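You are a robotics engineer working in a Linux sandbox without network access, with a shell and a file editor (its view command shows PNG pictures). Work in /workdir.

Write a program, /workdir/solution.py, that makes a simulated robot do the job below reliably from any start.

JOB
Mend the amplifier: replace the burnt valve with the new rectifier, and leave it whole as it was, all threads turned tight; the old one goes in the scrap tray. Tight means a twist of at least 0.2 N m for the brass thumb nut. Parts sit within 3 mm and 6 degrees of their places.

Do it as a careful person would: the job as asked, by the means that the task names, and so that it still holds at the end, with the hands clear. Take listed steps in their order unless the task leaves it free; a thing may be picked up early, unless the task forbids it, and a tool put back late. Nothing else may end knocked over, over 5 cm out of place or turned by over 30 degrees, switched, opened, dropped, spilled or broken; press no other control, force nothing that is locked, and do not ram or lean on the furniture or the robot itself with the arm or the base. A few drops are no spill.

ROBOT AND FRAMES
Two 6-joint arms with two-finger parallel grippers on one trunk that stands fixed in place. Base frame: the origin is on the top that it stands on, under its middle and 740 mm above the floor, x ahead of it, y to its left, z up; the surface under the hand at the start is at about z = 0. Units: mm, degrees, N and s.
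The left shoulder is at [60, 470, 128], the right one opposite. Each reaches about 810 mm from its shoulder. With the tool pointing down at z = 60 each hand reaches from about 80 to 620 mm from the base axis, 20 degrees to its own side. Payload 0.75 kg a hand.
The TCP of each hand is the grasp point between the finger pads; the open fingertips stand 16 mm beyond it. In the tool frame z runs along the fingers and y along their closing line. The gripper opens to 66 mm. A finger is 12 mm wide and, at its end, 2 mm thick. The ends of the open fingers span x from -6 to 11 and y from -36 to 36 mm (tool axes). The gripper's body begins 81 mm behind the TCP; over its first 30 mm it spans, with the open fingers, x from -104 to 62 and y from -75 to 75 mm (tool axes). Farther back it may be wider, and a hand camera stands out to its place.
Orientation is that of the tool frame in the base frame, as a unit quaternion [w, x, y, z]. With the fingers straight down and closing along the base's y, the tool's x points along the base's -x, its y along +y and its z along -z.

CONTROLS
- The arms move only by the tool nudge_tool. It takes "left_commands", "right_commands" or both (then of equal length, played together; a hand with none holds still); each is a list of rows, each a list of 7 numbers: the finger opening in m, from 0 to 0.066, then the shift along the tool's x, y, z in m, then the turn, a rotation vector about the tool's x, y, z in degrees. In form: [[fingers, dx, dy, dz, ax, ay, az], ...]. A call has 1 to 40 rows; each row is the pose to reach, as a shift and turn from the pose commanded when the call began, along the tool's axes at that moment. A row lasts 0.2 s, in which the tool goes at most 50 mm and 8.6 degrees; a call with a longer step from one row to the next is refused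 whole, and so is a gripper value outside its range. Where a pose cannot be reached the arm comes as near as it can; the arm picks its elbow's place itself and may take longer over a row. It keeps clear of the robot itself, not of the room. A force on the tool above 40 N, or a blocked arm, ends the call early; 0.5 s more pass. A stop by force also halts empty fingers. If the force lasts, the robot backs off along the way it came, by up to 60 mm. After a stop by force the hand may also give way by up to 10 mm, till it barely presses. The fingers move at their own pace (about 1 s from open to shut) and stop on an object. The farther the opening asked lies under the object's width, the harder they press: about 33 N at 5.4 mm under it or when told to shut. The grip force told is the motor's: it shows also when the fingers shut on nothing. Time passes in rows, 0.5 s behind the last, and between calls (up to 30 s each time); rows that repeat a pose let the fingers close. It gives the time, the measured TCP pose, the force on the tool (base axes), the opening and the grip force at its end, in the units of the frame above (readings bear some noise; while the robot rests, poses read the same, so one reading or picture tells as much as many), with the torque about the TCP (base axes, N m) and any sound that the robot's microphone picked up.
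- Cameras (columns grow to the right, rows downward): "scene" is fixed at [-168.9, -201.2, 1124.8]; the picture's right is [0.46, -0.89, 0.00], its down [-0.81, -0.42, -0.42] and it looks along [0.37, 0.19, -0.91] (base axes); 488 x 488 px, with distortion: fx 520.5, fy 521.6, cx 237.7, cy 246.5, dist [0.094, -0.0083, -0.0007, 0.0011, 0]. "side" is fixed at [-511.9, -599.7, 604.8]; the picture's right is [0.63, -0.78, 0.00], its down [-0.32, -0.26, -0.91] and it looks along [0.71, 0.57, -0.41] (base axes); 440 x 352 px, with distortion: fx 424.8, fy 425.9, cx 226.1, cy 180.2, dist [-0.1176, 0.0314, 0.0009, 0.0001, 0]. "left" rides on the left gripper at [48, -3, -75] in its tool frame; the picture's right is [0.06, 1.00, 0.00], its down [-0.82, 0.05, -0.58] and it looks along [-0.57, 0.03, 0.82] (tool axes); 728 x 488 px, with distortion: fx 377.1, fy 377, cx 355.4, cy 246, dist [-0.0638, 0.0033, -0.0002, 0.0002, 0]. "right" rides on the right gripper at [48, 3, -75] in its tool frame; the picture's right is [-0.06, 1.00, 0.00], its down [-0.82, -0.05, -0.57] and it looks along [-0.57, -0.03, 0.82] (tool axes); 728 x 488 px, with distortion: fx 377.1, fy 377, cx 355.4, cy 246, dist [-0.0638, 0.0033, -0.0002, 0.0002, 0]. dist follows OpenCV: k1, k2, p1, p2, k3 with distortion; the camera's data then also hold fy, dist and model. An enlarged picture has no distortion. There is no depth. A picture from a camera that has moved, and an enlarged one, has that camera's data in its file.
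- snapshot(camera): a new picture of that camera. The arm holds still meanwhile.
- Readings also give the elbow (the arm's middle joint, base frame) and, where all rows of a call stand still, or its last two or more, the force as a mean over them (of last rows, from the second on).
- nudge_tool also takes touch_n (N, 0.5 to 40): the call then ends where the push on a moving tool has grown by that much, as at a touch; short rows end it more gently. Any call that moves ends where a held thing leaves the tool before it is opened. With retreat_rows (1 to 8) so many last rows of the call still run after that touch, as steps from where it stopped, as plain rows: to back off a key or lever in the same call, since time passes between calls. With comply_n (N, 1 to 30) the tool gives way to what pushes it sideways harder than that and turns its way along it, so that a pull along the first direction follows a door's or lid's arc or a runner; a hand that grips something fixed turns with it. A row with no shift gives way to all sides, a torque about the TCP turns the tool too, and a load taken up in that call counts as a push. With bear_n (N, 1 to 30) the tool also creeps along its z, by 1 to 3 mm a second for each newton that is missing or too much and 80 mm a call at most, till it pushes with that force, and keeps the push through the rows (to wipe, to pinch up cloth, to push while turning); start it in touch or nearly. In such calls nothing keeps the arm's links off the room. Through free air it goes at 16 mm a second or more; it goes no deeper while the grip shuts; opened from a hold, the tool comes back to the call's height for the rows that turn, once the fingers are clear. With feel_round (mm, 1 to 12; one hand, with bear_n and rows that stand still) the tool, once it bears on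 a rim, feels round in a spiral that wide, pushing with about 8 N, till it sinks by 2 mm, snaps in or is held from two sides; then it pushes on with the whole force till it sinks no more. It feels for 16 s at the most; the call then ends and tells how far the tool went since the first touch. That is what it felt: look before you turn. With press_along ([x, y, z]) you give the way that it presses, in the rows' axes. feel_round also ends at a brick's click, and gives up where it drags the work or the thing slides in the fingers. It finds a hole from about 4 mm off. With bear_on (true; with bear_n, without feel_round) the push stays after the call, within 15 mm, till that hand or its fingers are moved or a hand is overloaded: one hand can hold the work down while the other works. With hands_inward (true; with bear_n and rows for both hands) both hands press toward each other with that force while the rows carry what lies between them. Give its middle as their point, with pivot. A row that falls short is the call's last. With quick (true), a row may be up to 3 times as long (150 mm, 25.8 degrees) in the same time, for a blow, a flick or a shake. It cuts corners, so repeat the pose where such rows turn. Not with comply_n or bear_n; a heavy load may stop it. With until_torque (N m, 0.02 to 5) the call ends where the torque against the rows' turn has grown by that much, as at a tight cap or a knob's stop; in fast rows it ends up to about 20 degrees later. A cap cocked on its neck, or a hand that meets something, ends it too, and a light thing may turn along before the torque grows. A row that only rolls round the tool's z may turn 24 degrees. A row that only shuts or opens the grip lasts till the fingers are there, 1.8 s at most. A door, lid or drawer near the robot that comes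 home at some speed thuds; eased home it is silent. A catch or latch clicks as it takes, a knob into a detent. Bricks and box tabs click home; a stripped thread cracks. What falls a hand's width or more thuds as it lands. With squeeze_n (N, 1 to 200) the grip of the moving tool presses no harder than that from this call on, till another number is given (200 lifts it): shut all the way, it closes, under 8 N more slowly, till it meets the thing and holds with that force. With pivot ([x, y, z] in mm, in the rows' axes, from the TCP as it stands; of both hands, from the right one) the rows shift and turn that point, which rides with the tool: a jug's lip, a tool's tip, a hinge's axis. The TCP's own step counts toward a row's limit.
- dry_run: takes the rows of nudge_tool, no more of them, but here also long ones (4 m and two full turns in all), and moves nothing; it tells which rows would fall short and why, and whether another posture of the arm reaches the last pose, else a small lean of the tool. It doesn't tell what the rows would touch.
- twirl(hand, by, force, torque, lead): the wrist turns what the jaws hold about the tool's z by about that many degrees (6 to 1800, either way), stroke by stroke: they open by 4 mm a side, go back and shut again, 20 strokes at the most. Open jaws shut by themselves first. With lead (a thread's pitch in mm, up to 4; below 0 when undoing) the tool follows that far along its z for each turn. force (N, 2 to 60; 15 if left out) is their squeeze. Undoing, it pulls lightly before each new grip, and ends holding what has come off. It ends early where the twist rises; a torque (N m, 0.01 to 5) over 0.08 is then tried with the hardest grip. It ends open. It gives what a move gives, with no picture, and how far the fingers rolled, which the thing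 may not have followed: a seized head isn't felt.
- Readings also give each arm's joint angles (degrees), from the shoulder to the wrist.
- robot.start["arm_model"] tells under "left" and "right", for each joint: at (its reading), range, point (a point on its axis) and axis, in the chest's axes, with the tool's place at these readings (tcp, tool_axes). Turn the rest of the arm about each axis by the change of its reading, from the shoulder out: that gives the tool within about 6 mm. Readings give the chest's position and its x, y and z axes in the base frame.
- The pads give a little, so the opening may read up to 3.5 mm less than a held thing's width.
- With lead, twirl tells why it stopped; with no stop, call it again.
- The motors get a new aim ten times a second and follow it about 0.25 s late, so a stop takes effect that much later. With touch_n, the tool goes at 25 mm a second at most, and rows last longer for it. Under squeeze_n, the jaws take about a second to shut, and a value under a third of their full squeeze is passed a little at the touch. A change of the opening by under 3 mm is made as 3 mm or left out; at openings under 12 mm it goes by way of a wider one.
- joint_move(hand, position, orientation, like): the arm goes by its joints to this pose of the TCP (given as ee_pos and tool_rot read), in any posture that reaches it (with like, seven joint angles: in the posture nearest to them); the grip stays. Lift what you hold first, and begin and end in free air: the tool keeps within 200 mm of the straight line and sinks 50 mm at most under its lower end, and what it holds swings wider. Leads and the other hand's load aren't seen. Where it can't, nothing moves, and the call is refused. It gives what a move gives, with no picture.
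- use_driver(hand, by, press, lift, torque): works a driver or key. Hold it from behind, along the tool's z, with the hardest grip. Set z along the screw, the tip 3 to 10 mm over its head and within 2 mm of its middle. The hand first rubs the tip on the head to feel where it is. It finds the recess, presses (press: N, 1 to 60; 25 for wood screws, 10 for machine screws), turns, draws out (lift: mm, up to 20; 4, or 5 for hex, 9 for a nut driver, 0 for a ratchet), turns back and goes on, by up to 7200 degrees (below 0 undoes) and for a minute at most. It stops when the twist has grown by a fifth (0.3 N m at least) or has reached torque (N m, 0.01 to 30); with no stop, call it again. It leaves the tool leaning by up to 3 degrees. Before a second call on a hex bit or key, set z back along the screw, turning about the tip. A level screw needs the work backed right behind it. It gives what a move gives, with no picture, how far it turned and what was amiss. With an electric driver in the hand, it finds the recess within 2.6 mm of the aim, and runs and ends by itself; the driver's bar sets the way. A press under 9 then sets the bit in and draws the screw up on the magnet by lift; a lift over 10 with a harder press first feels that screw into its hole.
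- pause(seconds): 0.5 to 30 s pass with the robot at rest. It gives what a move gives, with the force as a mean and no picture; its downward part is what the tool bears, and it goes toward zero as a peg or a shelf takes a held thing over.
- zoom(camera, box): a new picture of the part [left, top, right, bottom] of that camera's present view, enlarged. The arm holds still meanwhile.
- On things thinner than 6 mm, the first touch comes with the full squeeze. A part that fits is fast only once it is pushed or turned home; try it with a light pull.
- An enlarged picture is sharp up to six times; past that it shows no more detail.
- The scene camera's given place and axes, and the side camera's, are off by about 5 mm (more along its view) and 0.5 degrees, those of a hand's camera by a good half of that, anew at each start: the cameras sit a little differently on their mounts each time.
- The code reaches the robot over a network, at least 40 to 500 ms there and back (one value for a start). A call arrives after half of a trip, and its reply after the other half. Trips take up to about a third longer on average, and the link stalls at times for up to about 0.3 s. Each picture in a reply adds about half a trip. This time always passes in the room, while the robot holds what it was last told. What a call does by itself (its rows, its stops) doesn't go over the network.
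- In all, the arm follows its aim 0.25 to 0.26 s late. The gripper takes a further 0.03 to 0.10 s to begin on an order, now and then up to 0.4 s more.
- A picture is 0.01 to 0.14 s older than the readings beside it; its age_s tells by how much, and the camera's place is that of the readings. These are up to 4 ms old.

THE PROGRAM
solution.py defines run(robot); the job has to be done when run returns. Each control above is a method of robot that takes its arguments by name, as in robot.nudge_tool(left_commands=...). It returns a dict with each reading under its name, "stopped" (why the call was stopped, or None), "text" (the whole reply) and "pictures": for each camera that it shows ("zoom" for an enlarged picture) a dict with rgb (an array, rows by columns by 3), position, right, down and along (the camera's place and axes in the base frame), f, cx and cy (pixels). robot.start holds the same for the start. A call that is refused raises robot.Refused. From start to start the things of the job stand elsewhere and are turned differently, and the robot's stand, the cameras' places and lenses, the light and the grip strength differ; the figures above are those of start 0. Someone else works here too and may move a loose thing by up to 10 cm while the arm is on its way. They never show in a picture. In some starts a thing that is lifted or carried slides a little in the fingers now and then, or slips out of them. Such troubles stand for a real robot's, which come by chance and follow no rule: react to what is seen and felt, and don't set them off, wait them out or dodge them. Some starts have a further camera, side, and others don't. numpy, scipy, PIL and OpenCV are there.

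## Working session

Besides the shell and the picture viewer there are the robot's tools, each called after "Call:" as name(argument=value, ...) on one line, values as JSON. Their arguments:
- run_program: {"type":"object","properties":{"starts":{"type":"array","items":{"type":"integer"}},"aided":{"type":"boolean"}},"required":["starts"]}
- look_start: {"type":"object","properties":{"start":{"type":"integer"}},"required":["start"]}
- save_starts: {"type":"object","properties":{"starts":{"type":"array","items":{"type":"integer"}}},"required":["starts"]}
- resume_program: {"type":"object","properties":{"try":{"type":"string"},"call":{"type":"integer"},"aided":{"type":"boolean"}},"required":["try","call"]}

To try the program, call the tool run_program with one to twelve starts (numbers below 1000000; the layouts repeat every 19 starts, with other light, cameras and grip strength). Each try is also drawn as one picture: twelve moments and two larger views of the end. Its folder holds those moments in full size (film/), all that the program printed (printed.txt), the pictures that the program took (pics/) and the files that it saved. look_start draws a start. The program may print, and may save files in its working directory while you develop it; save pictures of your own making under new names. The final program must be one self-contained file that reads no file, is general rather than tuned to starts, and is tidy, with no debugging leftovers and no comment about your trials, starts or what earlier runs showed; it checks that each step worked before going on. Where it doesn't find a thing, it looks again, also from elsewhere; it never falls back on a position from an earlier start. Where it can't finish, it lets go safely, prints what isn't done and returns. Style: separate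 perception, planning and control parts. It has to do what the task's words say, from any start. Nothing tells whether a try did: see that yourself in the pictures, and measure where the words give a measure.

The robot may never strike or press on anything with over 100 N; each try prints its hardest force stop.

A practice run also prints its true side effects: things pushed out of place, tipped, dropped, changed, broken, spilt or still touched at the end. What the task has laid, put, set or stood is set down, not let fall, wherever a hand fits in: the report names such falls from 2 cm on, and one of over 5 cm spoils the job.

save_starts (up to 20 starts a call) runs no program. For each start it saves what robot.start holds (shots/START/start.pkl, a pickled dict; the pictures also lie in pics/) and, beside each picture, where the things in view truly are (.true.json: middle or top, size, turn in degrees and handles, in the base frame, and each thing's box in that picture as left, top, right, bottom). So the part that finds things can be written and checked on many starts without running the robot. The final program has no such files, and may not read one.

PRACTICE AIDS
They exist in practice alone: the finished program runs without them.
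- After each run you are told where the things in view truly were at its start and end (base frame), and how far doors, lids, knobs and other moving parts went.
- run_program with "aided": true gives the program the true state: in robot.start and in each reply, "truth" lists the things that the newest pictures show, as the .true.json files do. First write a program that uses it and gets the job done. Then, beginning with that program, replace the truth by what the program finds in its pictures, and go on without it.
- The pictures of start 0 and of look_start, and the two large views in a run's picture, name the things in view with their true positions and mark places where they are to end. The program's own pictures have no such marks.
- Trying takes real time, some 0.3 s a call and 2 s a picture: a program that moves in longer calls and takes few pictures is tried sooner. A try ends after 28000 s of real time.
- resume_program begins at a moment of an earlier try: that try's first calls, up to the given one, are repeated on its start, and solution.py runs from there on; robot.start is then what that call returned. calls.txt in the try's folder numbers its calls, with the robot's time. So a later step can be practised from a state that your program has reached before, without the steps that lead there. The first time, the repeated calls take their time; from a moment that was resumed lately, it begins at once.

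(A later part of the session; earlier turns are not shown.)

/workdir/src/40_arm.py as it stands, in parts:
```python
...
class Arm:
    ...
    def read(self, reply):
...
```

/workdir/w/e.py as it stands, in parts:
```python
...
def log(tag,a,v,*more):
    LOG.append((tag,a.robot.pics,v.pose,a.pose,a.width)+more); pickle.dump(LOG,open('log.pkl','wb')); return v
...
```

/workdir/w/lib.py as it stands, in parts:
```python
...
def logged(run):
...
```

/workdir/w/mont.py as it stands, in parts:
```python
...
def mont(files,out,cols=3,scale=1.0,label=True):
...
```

Call:
run_program(starts=[1,2,3,4,5,6,7,9,11,13,14,16], aided=true)

```text
start 1: the program ran to its end; ended at 41 s after 20 calls; force stops 0; side effects: none; picture: runs/022_start1/film.png
truly, at the start (base frame, mm): valve cage middle [115.0, 60.0, 103.0], turned -90.0 degrees; output valve middle [115.0, 14.0, 99.0], turned -90.0 degrees; rectifier middle [-26.0, 171.0, 14.0], turned 85.0 degrees; brass thumb nut middle [115.0, 172.0, 60.0], turned -90.0 degrees; brass thumb nut middle [115.0, -52.0, 60.0], turned -90.0 degrees; burnt valve middle [115.0, 60.0, 99.0], turned -90.0 degrees; amp scrap top [215.0, -220.0, 4.0], turned -90.0 degrees; leaflet middle [367.0, 414.0, 133.0], turned -87.0 degrees; amplifier chassis middle [155.0, 60.0, 56.0], turned -90.0 degrees; scrap tray middle [215.0, -220.0, 15.0], turned -90.0 degrees; valve stand middle [185.0, 290.0, 9.0], turned -90.0 degrees; valve socket carton middle [465.0, -400.0, 40.0], turned -94.0 degrees
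truly, at the end (base frame, mm): valve cage middle [115.0, 60.0, 103.0], turned -90.0 degrees; output valve middle [115.0, 14.0, 99.0], turned -90.0 degrees; rectifier middle [-26.0, 171.0, 14.0], turned 85.0 degrees; brass thumb nut middle [115.0, 172.0, 60.0], turned -90.0 degrees; brass thumb nut middle [115.0, -52.0, 60.0], turned -90.0 degrees; burnt valve middle [115.0, 60.0, 99.0], turned -90.0 degrees; amp scrap top [215.0, -220.0, 4.0], turned -90.0 degrees; leaflet middle [367.0, 414.0, 133.0], turned -87.0 degrees; valve stand middle [185.0, 290.0, 9.0], turned -90.0 degrees; valve socket carton middle [465.0, -400.0, 40.0], turned -94.0 degrees; scrap tray middle [215.0, -220.0, 15.0], turned -90.0 degrees
   way 9 0.1s
   way 12 0.1s
   way 11 0.1s
mount True [-0.23 -0.78  0.91  0.08  0.29 -0.09]
first True 0.66 321 [ 9.17 -0.69 -0.79  1.35  3.14  0.89]
   way 4 0.0s
   sight True 0.94 395 [ 2.11  2.88 -1.61  0.32  0.07 -0.08]
   way 10 0.1s
   sight True 0.95 123 [ 1.55  0.87  0.21  0.09 -0.63  0.08]
   way 8 0.0s
   sight True 0.81 177 [ 0.5  -0.51  0.38 -0.1   0.   -0.06]
   way 6 0.0s
   sight False 1.00 22 [ 0.11 -0.22  0.09 -0.03 -0.01 -0.02]
   way 3 0.0s
   way 15 0.1s
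mount True [ 1.75  0.08  0.2   0.08 -0.03 -0.11]
first True 0.63 306 [11.78 -6.57  3.79 -3.92 -1.84  0.43]
   way 9 0.0s
   sight True 0.84 176 [ 6.32 -0.96  1.31  0.58  0.21  0.15]
   way 11 0.1s
   sight True 0.94 304 [-0.01 -3.39 -0.6   0.35  1.2   0.03]
   way 14 0.1s
SAVED s call 20 clock 41.1
real 62.79777956008911 end 1798226237.4746478

start 2: the program ran to its end; ended at 50 s after 20 calls; force stops 0; side effects: none; picture: runs/022_start2/film.png
truly, at the start (base frame, mm): valve cage middle [115.0, 10.0, 103.0], turned -90.0 degrees; output valve middle [115.0, 56.0, 99.0], turned -90.0 degrees; output valve middle [115.0, -36.0, 99.0], turned -90.0 degrees; rectifier middle [100.0, 218.0, 14.0], turned 23.0 degrees; brass thumb nut middle [115.0, 122.0, 60.0], turned -90.0 degrees; brass thumb nut middle [115.0, -102.0, 60.0], turned -90.0 degrees; burnt valve middle [115.0, 10.0, 99.0], turned -90.0 degrees; amp scrap top [215.0, -270.0, 4.0], turned -90.0 degrees; amplifier chassis middle [155.0, 10.0, 56.0], turned -90.0 degrees; leaflet middle [396.0, 244.0, 133.0], turned -86.0 degrees; scrap tray middle [215.0, -270.0, 15.0], turned -90.0 degrees; valve stand middle [185.0, 240.0, 9.0], turned -90.0 degrees; valve socket carton middle [465.0, -450.0, 40.0], turned -94.0 degrees
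truly, at the end (base frame, mm): valve cage middle [115.0, 10.0, 103.0], turned -90.0 degrees; output valve middle [115.0, 56.0, 99.0], turned -90.0 degrees; output valve middle [115.0, -36.0, 99.0], turned -90.0 degrees; rectifier middle [100.0, 218.0, 14.0], turned 23.0 degrees; brass thumb nut middle [115.0, 122.0, 60.0], turned -90.0 degrees; brass thumb nut middle [115.0, -102.0, 60.0], turned -90.0 degrees; burnt valve middle [115.0, 10.0, 99.0], turned -90.0 degrees; amp scrap top [215.0, -270.0, 4.0], turned -90.0 degrees; leaflet middle [396.0, 244.0, 133.0], turned -86.0 degrees; scrap tray middle [215.0, -270.0, 15.0], turned -90.0 degrees; valve socket carton middle [465.0, -450.0, 40.0], turned -94.0 degrees; valve stand middle [185.0, 240.0, 9.0], turned -90.0 degrees
   way 12 0.1s
   way 9 0.1s
   way 12 0.2s
mount True [-1.19 -1.88 -2.69  0.07  0.17  0.03]
first True 0.75 385 [-4.38 -5.09 -1.18  0.08 -0.37 -0.25]
   way 4 0.0s
   sight True 0.96 392 [-0.8  -1.15 -0.55  0.02 -0.01 -0.05]
   way 6 0.0s
   sight True 0.78 434 [0.59 0.95 0.72 0.04 0.01 0.09]
   way 10 0.1s
   sight True 0.81 179 [ 0.63 -0.39  0.21  0.03 -0.09 -0.  ]
   way 6 0.0s
   sight False 0.96 23 [-0.34  0.08 -0.01  0.02  0.04 -0.05]
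   way 4 0.0s
   way 13 0.1s
mount True [-1.15 -0.6   0.22  0.16 -0.38  0.45]
first True 0.81 411 [-9.12 -0.3   1.08  1.71  1.23  0.6 ]
   way 8 0.0s
   sight True 0.87 186 [ 0.16 -0.78 -0.22 -0.3  -0.26 -0.13]
   way 12 0.1s
   sight True 0.94 300 [-1.29  1.09  0.87  0.15 -0.03 -0.01]
   way 14 0.1s
SAVED s call 20 clock 49.6
real 65.52696013450623 end 1798226228.3022244

start 3: the program ran to its end; ended at 46 s after 20 calls; force stops 0; side effects: none; picture: runs/022_start3/film.png
truly, at the start (base frame, mm): valve cage middle [165.0, 60.0, 103.0], turned -90.0 degrees; output valve middle [165.0, 106.0, 99.0], turned -90.0 degrees; output valve middle [165.0, 14.0, 99.0], turned -90.0 degrees; rectifier middle [235.0, 391.0, 14.0], turned -64.0 degrees; brass thumb nut middle [165.0, 172.0, 60.0], turned -90.0 degrees; brass thumb nut middle [165.0, -52.0, 60.0], turned -90.0 degrees; burnt valve middle [165.0, 60.0, 99.0], turned -90.0 degrees; amp scrap top [265.0, -220.0, 4.0], turned -90.0 degrees; amplifier chassis middle [205.0, 60.0, 56.0], turned -90.0 degrees; valve stand middle [235.0, 290.0, 9.0], turned -90.0 degrees; leaflet middle [449.0, 383.0, 133.0], turned -99.0 degrees; scrap tray middle [265.0, -220.0, 15.0], turned -90.0 degrees
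truly, at the end (base frame, mm): valve cage middle [165.0, 60.0, 103.0], turned -90.0 degrees; output valve middle [165.0, 106.0, 99.0], turned -90.0 degrees; output valve middle [165.0, 14.0, 99.0], turned -90.0 degrees; rectifier middle [235.0, 391.0, 14.0], turned -64.0 degrees; brass thumb nut middle [165.0, 172.0, 60.0], turned -90.0 degrees; brass thumb nut middle [165.0, -52.0, 60.0], turned -90.0 degrees; burnt valve middle [165.0, 60.0, 99.0], turned -90.0 degrees; amp scrap top [265.0, -220.0, 4.0], turned -90.0 degrees; leaflet middle [449.0, 383.0, 133.0], turned -99.0 degrees; valve stand middle [235.0, 290.0, 9.0], turned -90.0 degrees; scrap tray middle [265.0, -220.0, 15.0], turned -90.0 degrees; valve socket carton middle [515.0, -400.0, 40.0], turned -94.0 degrees
   way 8 0.0s
   way 13 0.1s
   way 10 0.1s
mount True [-1.6  -0.87  7.16  0.01  0.19  0.36]
first True 0.82 359 [-2.24 -9.45 -2.64 -0.84 -2.33 -2.06]
   way 4 0.1s
   sight True 0.87 408 [-2.41 -0.51  0.04  0.09  0.06  0.03]
   way 9 0.1s
   sight True 0.81 73 [-0.91  0.23  0.16  0.14  0.22  0.05]
   way 18 0.1s
   sight True 0.81 176 [ 0.9   0.03  0.67 -0.05 -0.17  0.02]
   way 6 0.1s
   sight False 0.93 25 [ 0.1   0.38  0.19  0.02 -0.03  0.11]
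   way 3 0.0s
   way 14 0.1s
mount True [ 0.88 -1.18  1.04 -0.09 -0.32  0.33]
first True 0.79 411 [ 2.32 -0.99 -0.62 -1.36  0.14  1.34]
   way 8 0.0s
   sight True 0.87 184 [-0.69  0.42 -0.11 -0.13  0.07  0.01]
   way 10 0.1s
   sight True 0.84 307 [-0.67 -0.78 -0.47 -0.05  0.1   0.15]
   way 13 0.1s
SAVED s call 20 clock 45.4
real 72.11965775489807 end 1798226274.395908

start 4: the program ran to its end; ended at 39 s after 20 calls; force stops 0; side effects: none; picture: runs/022_start4/film.png
truly, at the start (base frame, mm): valve cage middle [115.0, -40.0, 103.0], turned -90.0 degrees; output valve middle [115.0, 6.0, 99.0], turned -90.0 degrees; output valve middle [115.0, -86.0, 99.0], turned -90.0 degrees; rectifier middle [203.0, 299.0, 14.0], turned 16.0 degrees; brass thumb nut middle [115.0, 72.0, 60.0], turned -90.0 degrees; brass thumb nut middle [115.0, -152.0, 60.0], turned -90.0 degrees; burnt valve middle [115.0, -40.0, 99.0], turned -90.0 degrees; amp scrap top [215.0, -320.0, 4.0], turned -90.0 degrees; leaflet middle [409.0, 341.0, 133.0], turned -88.0 degrees; scrap tray middle [215.0, -320.0, 15.0], turned -90.0 degrees; valve socket carton middle [465.0, -500.0, 40.0], turned -94.0 degrees; amplifier chassis middle [155.0, -40.0, 56.0], turned -90.0 degrees; mixed part carton middle [455.0, 760.0, 50.0], turned -93.0 degrees; valve stand middle [185.0, 190.0, 9.0], turned -90.0 degrees
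truly, at the end (base frame, mm): valve cage middle [115.0, -40.0, 103.0], turned -90.0 degrees; output valve middle [115.0, 6.0, 99.0], turned -90.0 degrees; output valve middle [115.0, -86.0, 99.0], turned -90.0 degrees; rectifier middle [203.0, 299.0, 14.0], turned 16.0 degrees; brass thumb nut middle [115.0, 72.0, 60.0], turned -90.0 degrees; brass thumb nut middle [115.0, -152.0, 60.0], turned -90.0 degrees; burnt valve middle [115.0, -40.0, 99.0], turned -90.0 degrees; amp scrap top [215.0, -320.0, 4.0], turned -90.0 degrees; leaflet middle [409.0, 341.0, 133.0], turned -88.0 degrees; scrap tray middle [215.0, -320.0, 15.0], turned -90.0 degrees; valve socket carton middle [465.0, -500.0, 40.0], turned -94.0 degrees; valve stand middle [185.0, 190.0, 9.0], turned -90.0 degrees
   way 3 0.0s
   way 4 0.0s
   way 14 0.1s
mount True [-0.33 -1.79 -4.02  0.02  0.08 -0.04]
first True 0.78 381 [-9.67 -9.49 -3.8  -0.5  -4.39  1.67]
   way 4 0.0s
   sight True 0.96 383 [-1.43 -0.26  0.07  0.14  0.04 -0.02]
   way 6 0.1s
   sight True 0.78 426 [ 0.49  1.27  0.86  0.11  0.07 -0.01]
   way 10 0.1s
   sight True 0.82 174 [ 1.09  0.7  -0.35  0.24 -0.04  0.13]
   way 6 0.1s
   sight False 0.96 23 [ 0.16 -0.21 -0.26  0.03  0.02  0.01]
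   way 5 0.0s
   way 11 0.1s
mount True [ 1.68 -0.84 -5.24 -0.03 -0.23 -0.13]
first True 0.86 435 [-16.46   8.45   0.17   1.64   1.15  -3.4 ]
   way 8 0.0s
   sight True 0.86 196 [-0.17 -0.09  0.15 -0.14 -0.01  0.03]
   way 12 0.1s
   sight True 0.97 322 [-1.06  0.27  0.35  0.03  0.01  0.09]
   way 14 0.2s
SAVED s call 20 clock 39.4
real 64.21701073646545 end 1798226240.6809354

start 5: the program ran to its end; ended at 43 s after 20 calls; force stops 0; side effects: none; picture: runs/022_start5/film.png
truly, at the start (base frame, mm): valve cage middle [165.0, 60.0, 103.0], turned -90.0 degrees; output valve middle [165.0, 106.0, 99.0], turned -90.0 degrees; output valve middle [165.0, 14.0, 99.0], turned -90.0 degrees; rectifier middle [313.0, 274.0, 14.0], turned 163.0 degrees; brass thumb nut middle [165.0, 172.0, 60.0], turned -90.0 degrees; brass thumb nut middle [165.0, -52.0, 60.0], turned -90.0 degrees; burnt valve middle [165.0, 60.0, 99.0], turned -90.0 degrees; amp scrap top [265.0, -220.0, 4.0], turned -90.0 degrees; amplifier chassis middle [205.0, 60.0, 56.0], turned -90.0 degrees; scrap tray middle [265.0, -220.0, 15.0], turned -90.0 degrees; valve stand middle [235.0, 290.0, 9.0], turned -90.0 degrees; leaflet middle [477.0, 304.0, 133.0], turned -89.0 degrees
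truly, at the end (base frame, mm): valve cage middle [165.0, 60.0, 103.0], turned -90.0 degrees; output valve middle [165.0, 106.0, 99.0], turned -90.0 degrees; output valve middle [165.0, 14.0, 99.0], turned -90.0 degrees; rectifier middle [313.0, 274.0, 14.0], turned 163.0 degrees; brass thumb nut middle [165.0, 172.0, 60.0], turned -90.0 degrees; brass thumb nut middle [165.0, -52.0, 60.0], turned -90.0 degrees; burnt valve middle [165.0, 60.0, 99.0], turned -90.0 degrees; amp scrap top [265.0, -220.0, 4.0], turned -90.0 degrees; valve stand middle [235.0, 290.0, 9.0], turned -90.0 degrees; leaflet middle [477.0, 304.0, 133.0], turned -89.0 degrees; scrap tray middle [265.0, -220.0, 15.0], turned -90.0 degrees; valve socket carton middle [515.0, -400.0, 40.0], turned -94.0 degrees
   way 11 0.1s
   way 13 0.1s
   way 10 0.1s
mount True [ 0.14  1.56  1.59  0.26  0.07 -0.02]
first True 0.86 342 [  4.67 -10.48  -2.5    1.51  -3.04   2.37]
   way 5 0.0s
   sight True 0.91 397 [ 0.83  2.28 -0.61  0.21  0.03  0.02]
   way 7 0.0s
   sight True 0.99 213 [ 0.63  1.26  0.19 -0.09  0.23  0.09]
   way 14 0.1s
   sight True 0.88 193 [ 1.28  0.42  0.73 -0.02 -0.23  0.06]
   way 6 0.0s
   sight False 0.86 25 [ 0.09 -0.1  -0.01 -0.01  0.   -0.  ]
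   way 3 0.0s
   way 14 0.1s
mount True [-0.69 -0.13 -8.52 -0.09 -0.21 -0.02]
first True 0.82 366 [ 7.19  1.22 -5.08 -2.7  -5.57  1.81]
   way 8 0.1s
   sight True 0.97 213 [ 2.38  1.05  0.92  0.08 -0.3  -0.06]
   way 10 0.1s
   sight True 0.93 310 [-1.56  0.17  0.29 -0.07  0.05  0.25]
   way 13 0.1s
SAVED s call 20 clock 42.8
real 68.18032693862915 end 1798226245.539323

start 6: the program ran to its end; ended at 40 s after 20 calls; force stops 0; side effects: none; picture: runs/022_start6/film.png
truly, at the start (base frame, mm): valve cage middle [165.0, 60.0, 103.0], turned -90.0 degrees; output valve middle [165.0, 106.0, 99.0], turned -90.0 degrees; output valve middle [165.0, 14.0, 99.0], turned -90.0 degrees; rectifier middle [237.0, 391.0, 14.0], turned -158.0 degrees; brass thumb nut middle [165.0, 172.0, 60.0], turned -90.0 degrees; brass thumb nut middle [165.0, -52.0, 60.0], turned -90.0 degrees; burnt valve middle [165.0, 60.0, 99.0], turned -90.0 degrees; amp scrap top [265.0, -220.0, 4.0], turned -90.0 degrees; leaflet middle [430.0, 337.0, 133.0], turned -94.0 degrees; amplifier chassis middle [205.0, 60.0, 56.0], turned -90.0 degrees; valve stand middle [235.0, 290.0, 9.0], turned -90.0 degrees; scrap tray middle [265.0, -220.0, 15.0], turned -90.0 degrees
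truly, at the end (base frame, mm): valve cage middle [165.0, 60.0, 103.0], turned -90.0 degrees; output valve middle [165.0, 106.0, 99.0], turned -90.0 degrees; output valve middle [165.0, 14.0, 99.0], turned -90.0 degrees; rectifier middle [237.0, 391.0, 14.0], turned -158.0 degrees; brass thumb nut middle [165.0, 172.0, 60.0], turned -90.0 degrees; brass thumb nut middle [165.0, -52.0, 60.0], turned -90.0 degrees; burnt valve middle [165.0, 60.0, 99.0], turned -90.0 degrees; amp scrap top [265.0, -220.0, 4.0], turned -90.0 degrees; leaflet middle [430.0, 337.0, 133.0], turned -94.0 degrees; valve stand middle [235.0, 290.0, 9.0], turned -90.0 degrees; scrap tray middle [265.0, -220.0, 15.0], turned -90.0 degrees; valve socket carton middle [515.0, -400.0, 40.0], turned -94.0 degrees
   way 8 0.0s
   way 12 0.1s
   way 10 0.1s
mount True [-0.3  -1.59  1.37  0.08  0.43  0.2 ]
first True 0.72 319 [11.51  5.36 -0.54  2.78 -0.75  0.83]
   way 5 0.0s
   sight True 0.88 395 [ 2.7   2.79 -0.68 -0.02  0.11  0.05]
   way 7 0.0s
   sight True 0.99 212 [ 0.24  0.33 -0.36  0.15  0.2   0.01]
   way 14 0.1s
   sight True 0.81 174 [ 0.66 -0.6  -0.09  0.02 -0.07  0.02]
   way 6 0.0s
   sight False 0.78 25 [-0.48  0.27 -0.17  0.03  0.06  0.02]
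   way 3 0.0s
   way 14 0.1s
mount True [ 0.22 -2.07 -5.71  0.11 -0.4  -0.01]
first True 0.74 320 [ 2.    6.56 -0.11 -0.54 -4.38  0.62]
   way 8 0.0s
   sight True 0.87 193 [ 0.85  0.03  0.21 -0.21 -0.19 -0.06]
   way 10 0.1s
   sight True 0.86 306 [-0.75  0.48  0.95  0.09 -0.02  0.15]
   way 13 0.2s
SAVED s call 20 clock 40.3
real 60.65268683433533 end 1798226284.6272762

start 7: the program ran to its end; ended at 50 s after 20 calls; force stops 0; side effects: none; picture: runs/022_start7/film.png
truly, at the start (base frame, mm): valve cage middle [215.0, 60.0, 103.0], turned -90.0 degrees; output valve middle [215.0, 106.0, 99.0], turned -90.0 degrees; output valve middle [215.0, 14.0, 99.0], turned -90.0 degrees; rectifier middle [193.0, 401.0, 14.0], turned 97.0 degrees; brass thumb nut middle [215.0, 172.0, 60.0], turned -90.0 degrees; brass thumb nut middle [215.0, -52.0, 60.0], turned -90.0 degrees; burnt valve middle [215.0, 60.0, 99.0], turned -90.0 degrees; amp scrap top [315.0, -220.0, 4.0], turned -90.0 degrees; amplifier chassis middle [255.0, 60.0, 56.0], turned -90.0 degrees; scrap tray middle [315.0, -220.0, 15.0], turned -90.0 degrees; valve stand middle [285.0, 290.0, 9.0], turned -90.0 degrees; leaflet middle [504.0, 351.0, 133.0], turned -84.0 degrees
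truly, at the end (base frame, mm): valve cage middle [215.0, 60.0, 103.0], turned -90.0 degrees; output valve middle [215.0, 106.0, 99.0], turned -90.0 degrees; output valve middle [215.0, 14.0, 99.0], turned -90.0 degrees; rectifier middle [193.0, 401.0, 14.0], turned 97.0 degrees; brass thumb nut middle [215.0, 172.0, 60.0], turned -90.0 degrees; brass thumb nut middle [215.0, -52.0, 60.0], turned -90.0 degrees; burnt valve middle [215.0, 60.0, 99.0], turned -90.0 degrees; amp scrap top [315.0, -220.0, 4.0], turned -90.0 degrees; valve stand middle [285.0, 290.0, 9.0], turned -90.0 degrees; leaflet middle [504.0, 351.0, 133.0], turned -84.0 degrees; scrap tray middle [315.0, -220.0, 15.0], turned -90.0 degrees
   way 9 0.0s
   way 12 0.1s
   way 10 0.1s
mount True [ 1.24 -0.34  3.2   0.11  0.41 -0.06]
first True 0.83 354 [-1.29 -7.17  2.13 -2.31  1.26  0.76]
   way 5 0.1s
   sight True 0.85 423 [-0.96  1.2  -0.55 -0.16  0.15 -0.17]
   way 7 0.0s
   sight True 0.79 436 [ 0.4  -0.69  1.09 -0.2  -0.04 -0.21]
   way 10 0.1s
   sight True 0.82 172 [ 0.54 -0.92  0.56 -0.05 -0.19  0.01]
   way 6 0.0s
   sight False 0.56 24 [-0.27 -0.01 -0.22 -0.    0.08  0.04]
   way 3 0.0s
   way 14 0.1s
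mount True [-2.01  0.92 -2.11  0.07 -0.16 -0.2 ]
first True 0.88 417 [-3.74  6.68 -2.13  1.83 -1.33 -0.11]
   way 7 0.1s
   sight True 0.89 190 [-1.34 -0.13  0.2  -0.15 -0.   -0.05]
   way 9 0.1s
   sight True 0.85 378 [-1.65 -0.11 -0.01 -0.05  0.03  0.14]
   way 12 0.1s
SAVED s call 20 clock 49.6
real 68.59124875068665 end 1798226326.1498935

start 9: the program ran to its end; ended at 46 s after 20 calls; force stops 0; side effects: none; picture: runs/022_start9/film.png
truly, at the start (base frame, mm): valve cage middle [115.0, 60.0, 103.0], turned -90.0 degrees; output valve middle [115.0, 106.0, 99.0], turned -90.0 degrees; output valve middle [115.0, 14.0, 99.0], turned -90.0 degrees; rectifier middle [274.0, 307.0, 14.0], turned -24.0 degrees; brass thumb nut middle [115.0, 172.0, 60.0], turned -90.0 degrees; brass thumb nut middle [115.0, -52.0, 60.0], turned -90.0 degrees; burnt valve middle [115.0, 60.0, 99.0], turned -90.0 degrees; amp scrap top [215.0, -220.0, 4.0], turned -90.0 degrees; amplifier chassis middle [155.0, 60.0, 56.0], turned -90.0 degrees; leaflet middle [416.0, 406.0, 133.0], turned -90.0 degrees; valve stand middle [185.0, 290.0, 9.0], turned -90.0 degrees; scrap tray middle [215.0, -220.0, 15.0], turned -90.0 degrees
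truly, at the end (base frame, mm): valve cage middle [115.0, 60.0, 103.0], turned -90.0 degrees; output valve middle [115.0, 106.0, 99.0], turned -90.0 degrees; output valve middle [115.0, 14.0, 99.0], turned -90.0 degrees; rectifier middle [274.0, 307.0, 14.0], turned -24.0 degrees; brass thumb nut middle [115.0, 172.0, 60.0], turned -90.0 degrees; brass thumb nut middle [115.0, -52.0, 60.0], turned -90.0 degrees; burnt valve middle [115.0, 60.0, 99.0], turned -90.0 degrees; amp scrap top [215.0, -220.0, 4.0], turned -90.0 degrees; leaflet middle [416.0, 406.0, 133.0], turned -90.0 degrees; valve stand middle [185.0, 290.0, 9.0], turned -90.0 degrees; valve socket carton middle [465.0, -400.0, 40.0], turned -94.0 degrees; scrap tray middle [215.0, -220.0, 15.0], turned -90.0 degrees
   way 8 0.0s
   way 13 0.1s
   way 11 0.1s
mount True [ 2.94  0.5   1.03  0.12 -0.04  0.01]
first True 0.68 363 [ 1.76  7.34  1.43  1.5   1.05 -1.47]
   way 4 0.0s
   sight True 0.96 380 [ 1.73  2.53 -0.29  0.13  0.47 -0.18]
   way 10 0.1s
   sight True 0.92 200 [ 1.67  1.22 -0.11 -0.07 -0.73  0.13]
   way 8 0.1s
   sight True 0.82 173 [ 0.81 -0.82  0.07 -0.19  0.28  0.01]
   way 6 0.1s
   sight False 0.81 25 [ 0.04 -0.03 -0.09  0.    0.01  0.03]
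   way 3 0.0s
   way 15 0.1s
mount True [ 1.29  0.03 -1.14 -0.12 -0.06  0.17]
first True 0.84 416 [ 0.38  6.32  0.37  0.12 -1.44 -0.05]
   way 9 0.1s
   sight True 0.94 205 [-0.67  0.4   0.13  0.    0.02  0.08]
   way 11 0.1s
   sight True 0.95 313 [-0.86  1.13  0.45  0.13  0.13  0.18]
   way 14 0.1s
SAVED s call 20 clock 45.5
real 64.90169525146484 end 1798226344.969072

start 11: the program ran to its end; ended at 40 s after 20 calls; force stops 0; side effects: none; picture: runs/022_start11/film.png
truly, at the start (base frame, mm): valve cage middle [115.0, 60.0, 103.0], turned -90.0 degrees; rectifier middle [98.0, 314.0, 14.0], turned -5.0 degrees; brass thumb nut middle [115.0, 172.0, 60.0], turned -90.0 degrees; burnt valve middle [115.0, 60.0, 99.0], turned -90.0 degrees; amp scrap top [215.0, -220.0, 4.0], turned -90.0 degrees; amplifier chassis middle [155.0, 60.0, 56.0], turned -90.0 degrees; valve stand middle [185.0, 290.0, 9.0], turned -90.0 degrees; valve socket carton middle [465.0, -400.0, 40.0], turned -94.0 degrees; leaflet middle [405.0, 438.0, 133.0], turned -92.0 degrees; scrap tray middle [215.0, -220.0, 15.0], turned -90.0 degrees; packing slip carton middle [460.0, -730.0, 25.0], turned -86.0 degrees
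truly, at the end (base frame, mm): valve cage middle [115.0, 60.0, 103.0], turned -90.0 degrees; rectifier middle [98.0, 314.0, 14.0], turned -5.0 degrees; brass thumb nut middle [115.0, 172.0, 60.0], turned -90.0 degrees; burnt valve middle [115.0, 60.0, 99.0], turned -90.0 degrees; amp scrap top [215.0, -220.0, 4.0], turned -90.0 degrees; leaflet middle [405.0, 438.0, 133.0], turned -92.0 degrees; valve stand middle [185.0, 290.0, 9.0], turned -90.0 degrees; valve socket carton middle [465.0, -400.0, 40.0], turned -94.0 degrees; scrap tray middle [215.0, -220.0, 15.0], turned -90.0 degrees
   way 9 0.1s
   way 3 0.0s
   way 10 0.1s
mount True [-2.11 -1.08  3.4   0.05  0.36  0.11]
first True 0.66 285 [21.63  0.65 -0.98  2.44 -2.68  0.75]
   way 5 0.0s
   sight True 0.93 400 [ 2.13  2.75 -0.79  0.1   0.06 -0.06]
   way 10 0.1s
   sight True 0.97 130 [ 0.31 -0.35 -0.06  0.03 -0.18  0.06]
   way 8 0.1s
   sight True 0.81 175 [-0.26 -0.5   0.31  0.05 -0.13 -0.14]
   way 6 0.1s
   sight False 0.46 22 [-0.3  -0.01  0.01 -0.03  0.04 -0.  ]
   way 3 0.0s
   way 14 0.1s
mount True [-2.25 -0.16 -4.77 -0.04 -0.15 -0.13]
first True 0.76 351 [14.86  0.67  0.42 -0.03 -2.66  5.36]
   way 9 0.1s
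   sight True 0.84 178 [ 1.2   0.2  -0.25 -0.21 -0.32  0.  ]
   way 11 0.1s
   sight True 0.91 277 [-0.11  0.23  0.32 -0.01 -0.03  0.06]
   way 14 0.1s
SAVED s call 20 clock 39.7
real 62.2134485244751 end 1798226335.790835

start 13: the program ran to its end; ended at 45 s after 20 calls; force stops 0; side effects: none; picture: runs/022_start13/film.png
truly, at the start (base frame, mm): valve cage middle [115.0, 60.0, 103.0], turned -90.0 degrees; output valve middle [115.0, 106.0, 99.0], turned -90.0 degrees; output valve middle [115.0, 14.0, 99.0], turned -90.0 degrees; rectifier middle [87.0, 309.0, 14.0], turned -47.0 degrees; brass thumb nut middle [115.0, 172.0, 60.0], turned -90.0 degrees; brass thumb nut middle [115.0, -52.0, 60.0], turned -90.0 degrees; burnt valve middle [115.0, 60.0, 99.0], turned -90.0 degrees; amp scrap top [215.0, -220.0, 4.0], turned -90.0 degrees; leaflet middle [395.0, 290.0, 133.0], turned -91.0 degrees; amplifier chassis middle [155.0, 60.0, 56.0], turned -90.0 degrees; valve stand middle [185.0, 290.0, 9.0], turned -90.0 degrees; scrap tray middle [215.0, -220.0, 15.0], turned -90.0 degrees
truly, at the end (base frame, mm): valve cage middle [115.0, 60.0, 103.0], turned -90.0 degrees; output valve middle [115.0, 106.0, 99.0], turned -90.0 degrees; output valve middle [115.0, 14.0, 99.0], turned -90.0 degrees; rectifier middle [87.0, 309.0, 14.0], turned -47.0 degrees; brass thumb nut middle [115.0, 172.0, 60.0], turned -90.0 degrees; brass thumb nut middle [115.0, -52.0, 60.0], turned -90.0 degrees; burnt valve middle [115.0, 60.0, 99.0], turned -90.0 degrees; amp scrap top [215.0, -220.0, 4.0], turned -90.0 degrees; leaflet middle [395.0, 290.0, 133.0], turned -91.0 degrees; valve stand middle [185.0, 290.0, 9.0], turned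 -90.0 degrees; valve socket carton middle [465.0, -400.0, 40.0], turned -94.0 degrees; scrap tray middle [215.0, -220.0, 15.0], turned -90.0 degrees
   way 8 0.0s
   way 12 0.1s
   way 11 0.1s
mount True [-1.18  1.8  -0.24  0.19  0.27 -0.5 ]
first True 0.67 297 [12.52  0.23 -0.49  1.64 -1.84 -0.58]
   way 5 0.0s
   sight True 0.97 397 [ 0.47  2.41 -0.99  0.3   0.25 -0.15]
   way 10 0.1s
   sight True 0.96 133 [ 0.26  0.52  0.13 -0.2  -0.33  0.01]
   way 8 0.0s
   sight True 0.81 170 [-0.72  0.07  0.    0.03  0.17 -0.16]
   way 6 0.1s
   sight False 0.96 23 [-0.27  0.54 -0.39  0.1   0.08  0.09]
   way 3 0.1s
   way 15 0.1s
mount True [ 2.15  1.    5.99 -0.22 -0.07 -0.14]
first True 0.76 305 [ 4.9  10.38 -2.08  0.68 -4.49  0.65]
   way 9 0.1s
   sight True 0.83 165 [ 1.18  0.1  -0.46 -0.17 -0.16  0.04]
   way 11 0.1s
   sight True 0.88 294 [-0.78 -0.4  -0.15 -0.06  0.06  0.12]
   way 14 0.1s
SAVED s call 20 clock 45.1
real 68.81198382377625 end 1798226306.4923708

start 14: the program ran to its end; ended at 43 s after 20 calls; force stops 0; side effects: none; picture: runs/022_start14/film.png
truly, at the start (base frame, mm): valve cage middle [115.0, 10.0, 103.0], turned -90.0 degrees; output valve middle [115.0, 56.0, 99.0], turned -90.0 degrees; rectifier middle [215.0, 190.0, 15.0], turned 94.0 degrees; brass thumb nut middle [115.0, 122.0, 60.0], turned -90.0 degrees; brass thumb nut middle [115.0, -102.0, 60.0], turned -90.0 degrees; burnt valve middle [115.0, 10.0, 99.0], turned -90.0 degrees; amp scrap top [215.0, -270.0, 4.0], turned -90.0 degrees; leaflet middle [395.0, 260.0, 133.0], turned -93.0 degrees; scrap tray middle [215.0, -270.0, 15.0], turned -90.0 degrees; amplifier chassis middle [155.0, 10.0, 56.0], turned -90.0 degrees; valve socket carton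 middle [465.0, -450.0, 40.0], turned -94.0 degrees; mixed part carton middle [455.0, 810.0, 50.0], turned -93.0 degrees; valve stand middle [185.0, 240.0, 9.0], turned -90.0 degrees
truly, at the end (base frame, mm): valve cage middle [115.0, 10.0, 103.0], turned -90.0 degrees; output valve middle [115.0, 56.0, 99.0], turned -90.0 degrees; rectifier middle [215.0, 190.0, 15.0], turned 94.0 degrees; brass thumb nut middle [115.0, 122.0, 60.0], turned -90.0 degrees; brass thumb nut middle [115.0, -102.0, 60.0], turned -90.0 degrees; burnt valve middle [115.0, 10.0, 99.0], turned -90.0 degrees; amp scrap top [215.0, -270.0, 4.0], turned -90.0 degrees; leaflet middle [395.0, 260.0, 133.0], turned -93.0 degrees; scrap tray middle [215.0, -270.0, 15.0], turned -90.0 degrees; valve socket carton middle [465.0, -450.0, 40.0], turned -94.0 degrees; valve stand middle [185.0, 240.0, 9.0], turned -90.0 degrees
   way 5 0.0s
   way 9 0.1s
   way 12 0.1s
mount True [-1.46 -1.13  7.02  0.13  0.33  0.13]
first True 0.71 362 [ 4.29  2.7   0.95  2.12 -0.37  1.51]
   way 4 0.0s
   sight True 0.91 386 [ 2.5   3.39 -0.49 -0.25  0.61 -0.21]
   way 6 0.1s
   sight True 0.81 456 [-1.18  0.65  0.13  0.02  0.23 -0.33]
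   way 10 0.1s
   sight True 0.83 177 [ 2.67 -0.32 -0.03 -0.1   0.09  0.18]
   way 6 0.1s
   sight False 1.00 24 [-0.21  0.35  0.1   0.02  0.02  0.03]
   way 4 0.0s
   way 13 0.1s
mount True [-3.55 -0.26 -0.92 -0.14 -0.38 -0.  ]
first True 0.90 443 [-10.21   4.     2.31   2.8    2.93  -2.64]
   way 8 0.1s
   sight True 0.98 209 [-0.05 -0.59 -0.68 -0.35  0.12 -0.01]
   way 11 0.1s
   sight True 0.97 284 [-0.87 -0.06 -0.42 -0.2   0.02  0.07]
   way 14 0.1s
SAVED s call 20 clock 43.1
real 63.55169630050659 end 1798226339.8315952

start 16: the program ran to its end; ended at 44 s after 20 calls; force stops 0; side effects: none; picture: runs/022_start16/film.png
truly, at the start (base frame, mm): valve cage middle [115.0, 60.0, 103.0], turned -90.0 degrees; rectifier middle [246.0, 369.0, 14.0], turned -169.0 degrees; brass thumb nut middle [115.0, 172.0, 60.0], turned -90.0 degrees; brass thumb nut middle [115.0, -52.0, 60.0], turned -90.0 degrees; amp scrap top [215.0, -220.0, 4.0], turned -90.0 degrees; leaflet middle [411.0, 299.0, 133.0], turned -86.0 degrees; valve stand middle [185.0, 290.0, 9.0], turned -90.0 degrees; amplifier chassis middle [155.0, 60.0, 56.0], turned -90.0 degrees; valve socket carton middle [465.0, -400.0, 40.0], turned -94.0 degrees; scrap tray middle [215.0, -220.0, 15.0], turned -90.0 degrees; packing slip carton middle [460.0, -730.0, 25.0], turned -86.0 degrees
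truly, at the end (base frame, mm): valve cage middle [115.0, 60.0, 103.0], turned -90.0 degrees; rectifier middle [246.0, 369.0, 14.0], turned -169.0 degrees; brass thumb nut middle [115.0, 172.0, 60.0], turned -90.0 degrees; brass thumb nut middle [115.0, -52.0, 60.0], turned -90.0 degrees; amp scrap top [215.0, -220.0, 4.0], turned -90.0 degrees; leaflet middle [411.0, 299.0, 133.0], turned -86.0 degrees; valve stand middle [185.0, 290.0, 9.0], turned -90.0 degrees; valve socket carton middle [465.0, -400.0, 40.0], turned -94.0 degrees; scrap tray middle [215.0, -220.0, 15.0], turned -90.0 degrees
   way 7 0.0s
   way 3 0.0s
   way 11 0.1s
mount True [1.41 0.65 0.81 0.29 0.4  0.18]
first True 0.82 416 [-0.87 -2.54  3.31 -0.93  0.79  2.9 ]
   way 4 0.0s
   sight True 0.96 381 [ 1.13  0.5   0.57 -0.22  0.14 -0.16]
   way 7 0.0s
   sight True 0.83 100 [-0.7  -0.97 -0.39 -0.05  0.25 -0.22]
   way 18 0.1s
   sight True 0.88 191 [ 0.69 -0.91 -0.06 -0.06  0.05 -0.07]
   way 6 0.0s
   sight False 1.00 24 [-0.32  0.62 -0.62  0.15  0.14  0.11]
   way 3 0.0s
   way 15 0.2s
mount True [-0.74 -0.36 -4.01  0.06 -0.16  0.16]
first True 0.85 405 [ 4.9  -1.44 -0.45 -1.17 -1.65 -0.48]
   way 9 0.1s
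   sight True 0.99 210 [ 3.4   0.12 -0.17 -0.19  0.19  0.09]
   way 11 0.1s
   sight True 0.97 303 [-0.62 -0.39 -0.38 -0.21  0.18  0.18]
   way 14 0.1s
SAVED s call 20 clock 43.8
real 67.61713910102844 end 1798226302.557089
```

```bash
cd /workdir
cat > w/t.py <<'E'
exec(open('/workdir/w/lib.py').read())
ims=[]
for s in(3,9,14):
    vs=logged(f'022_start{s}'); ims+=[v.image.astype(np.uint8)[:,:,::-1] for v in vs]
mont([ims[i] for i in range(24) if i%8 not in(0,5)],'w/a.png',6,0.43)
E
python3 w/t.py
```

```text
(no output)
```

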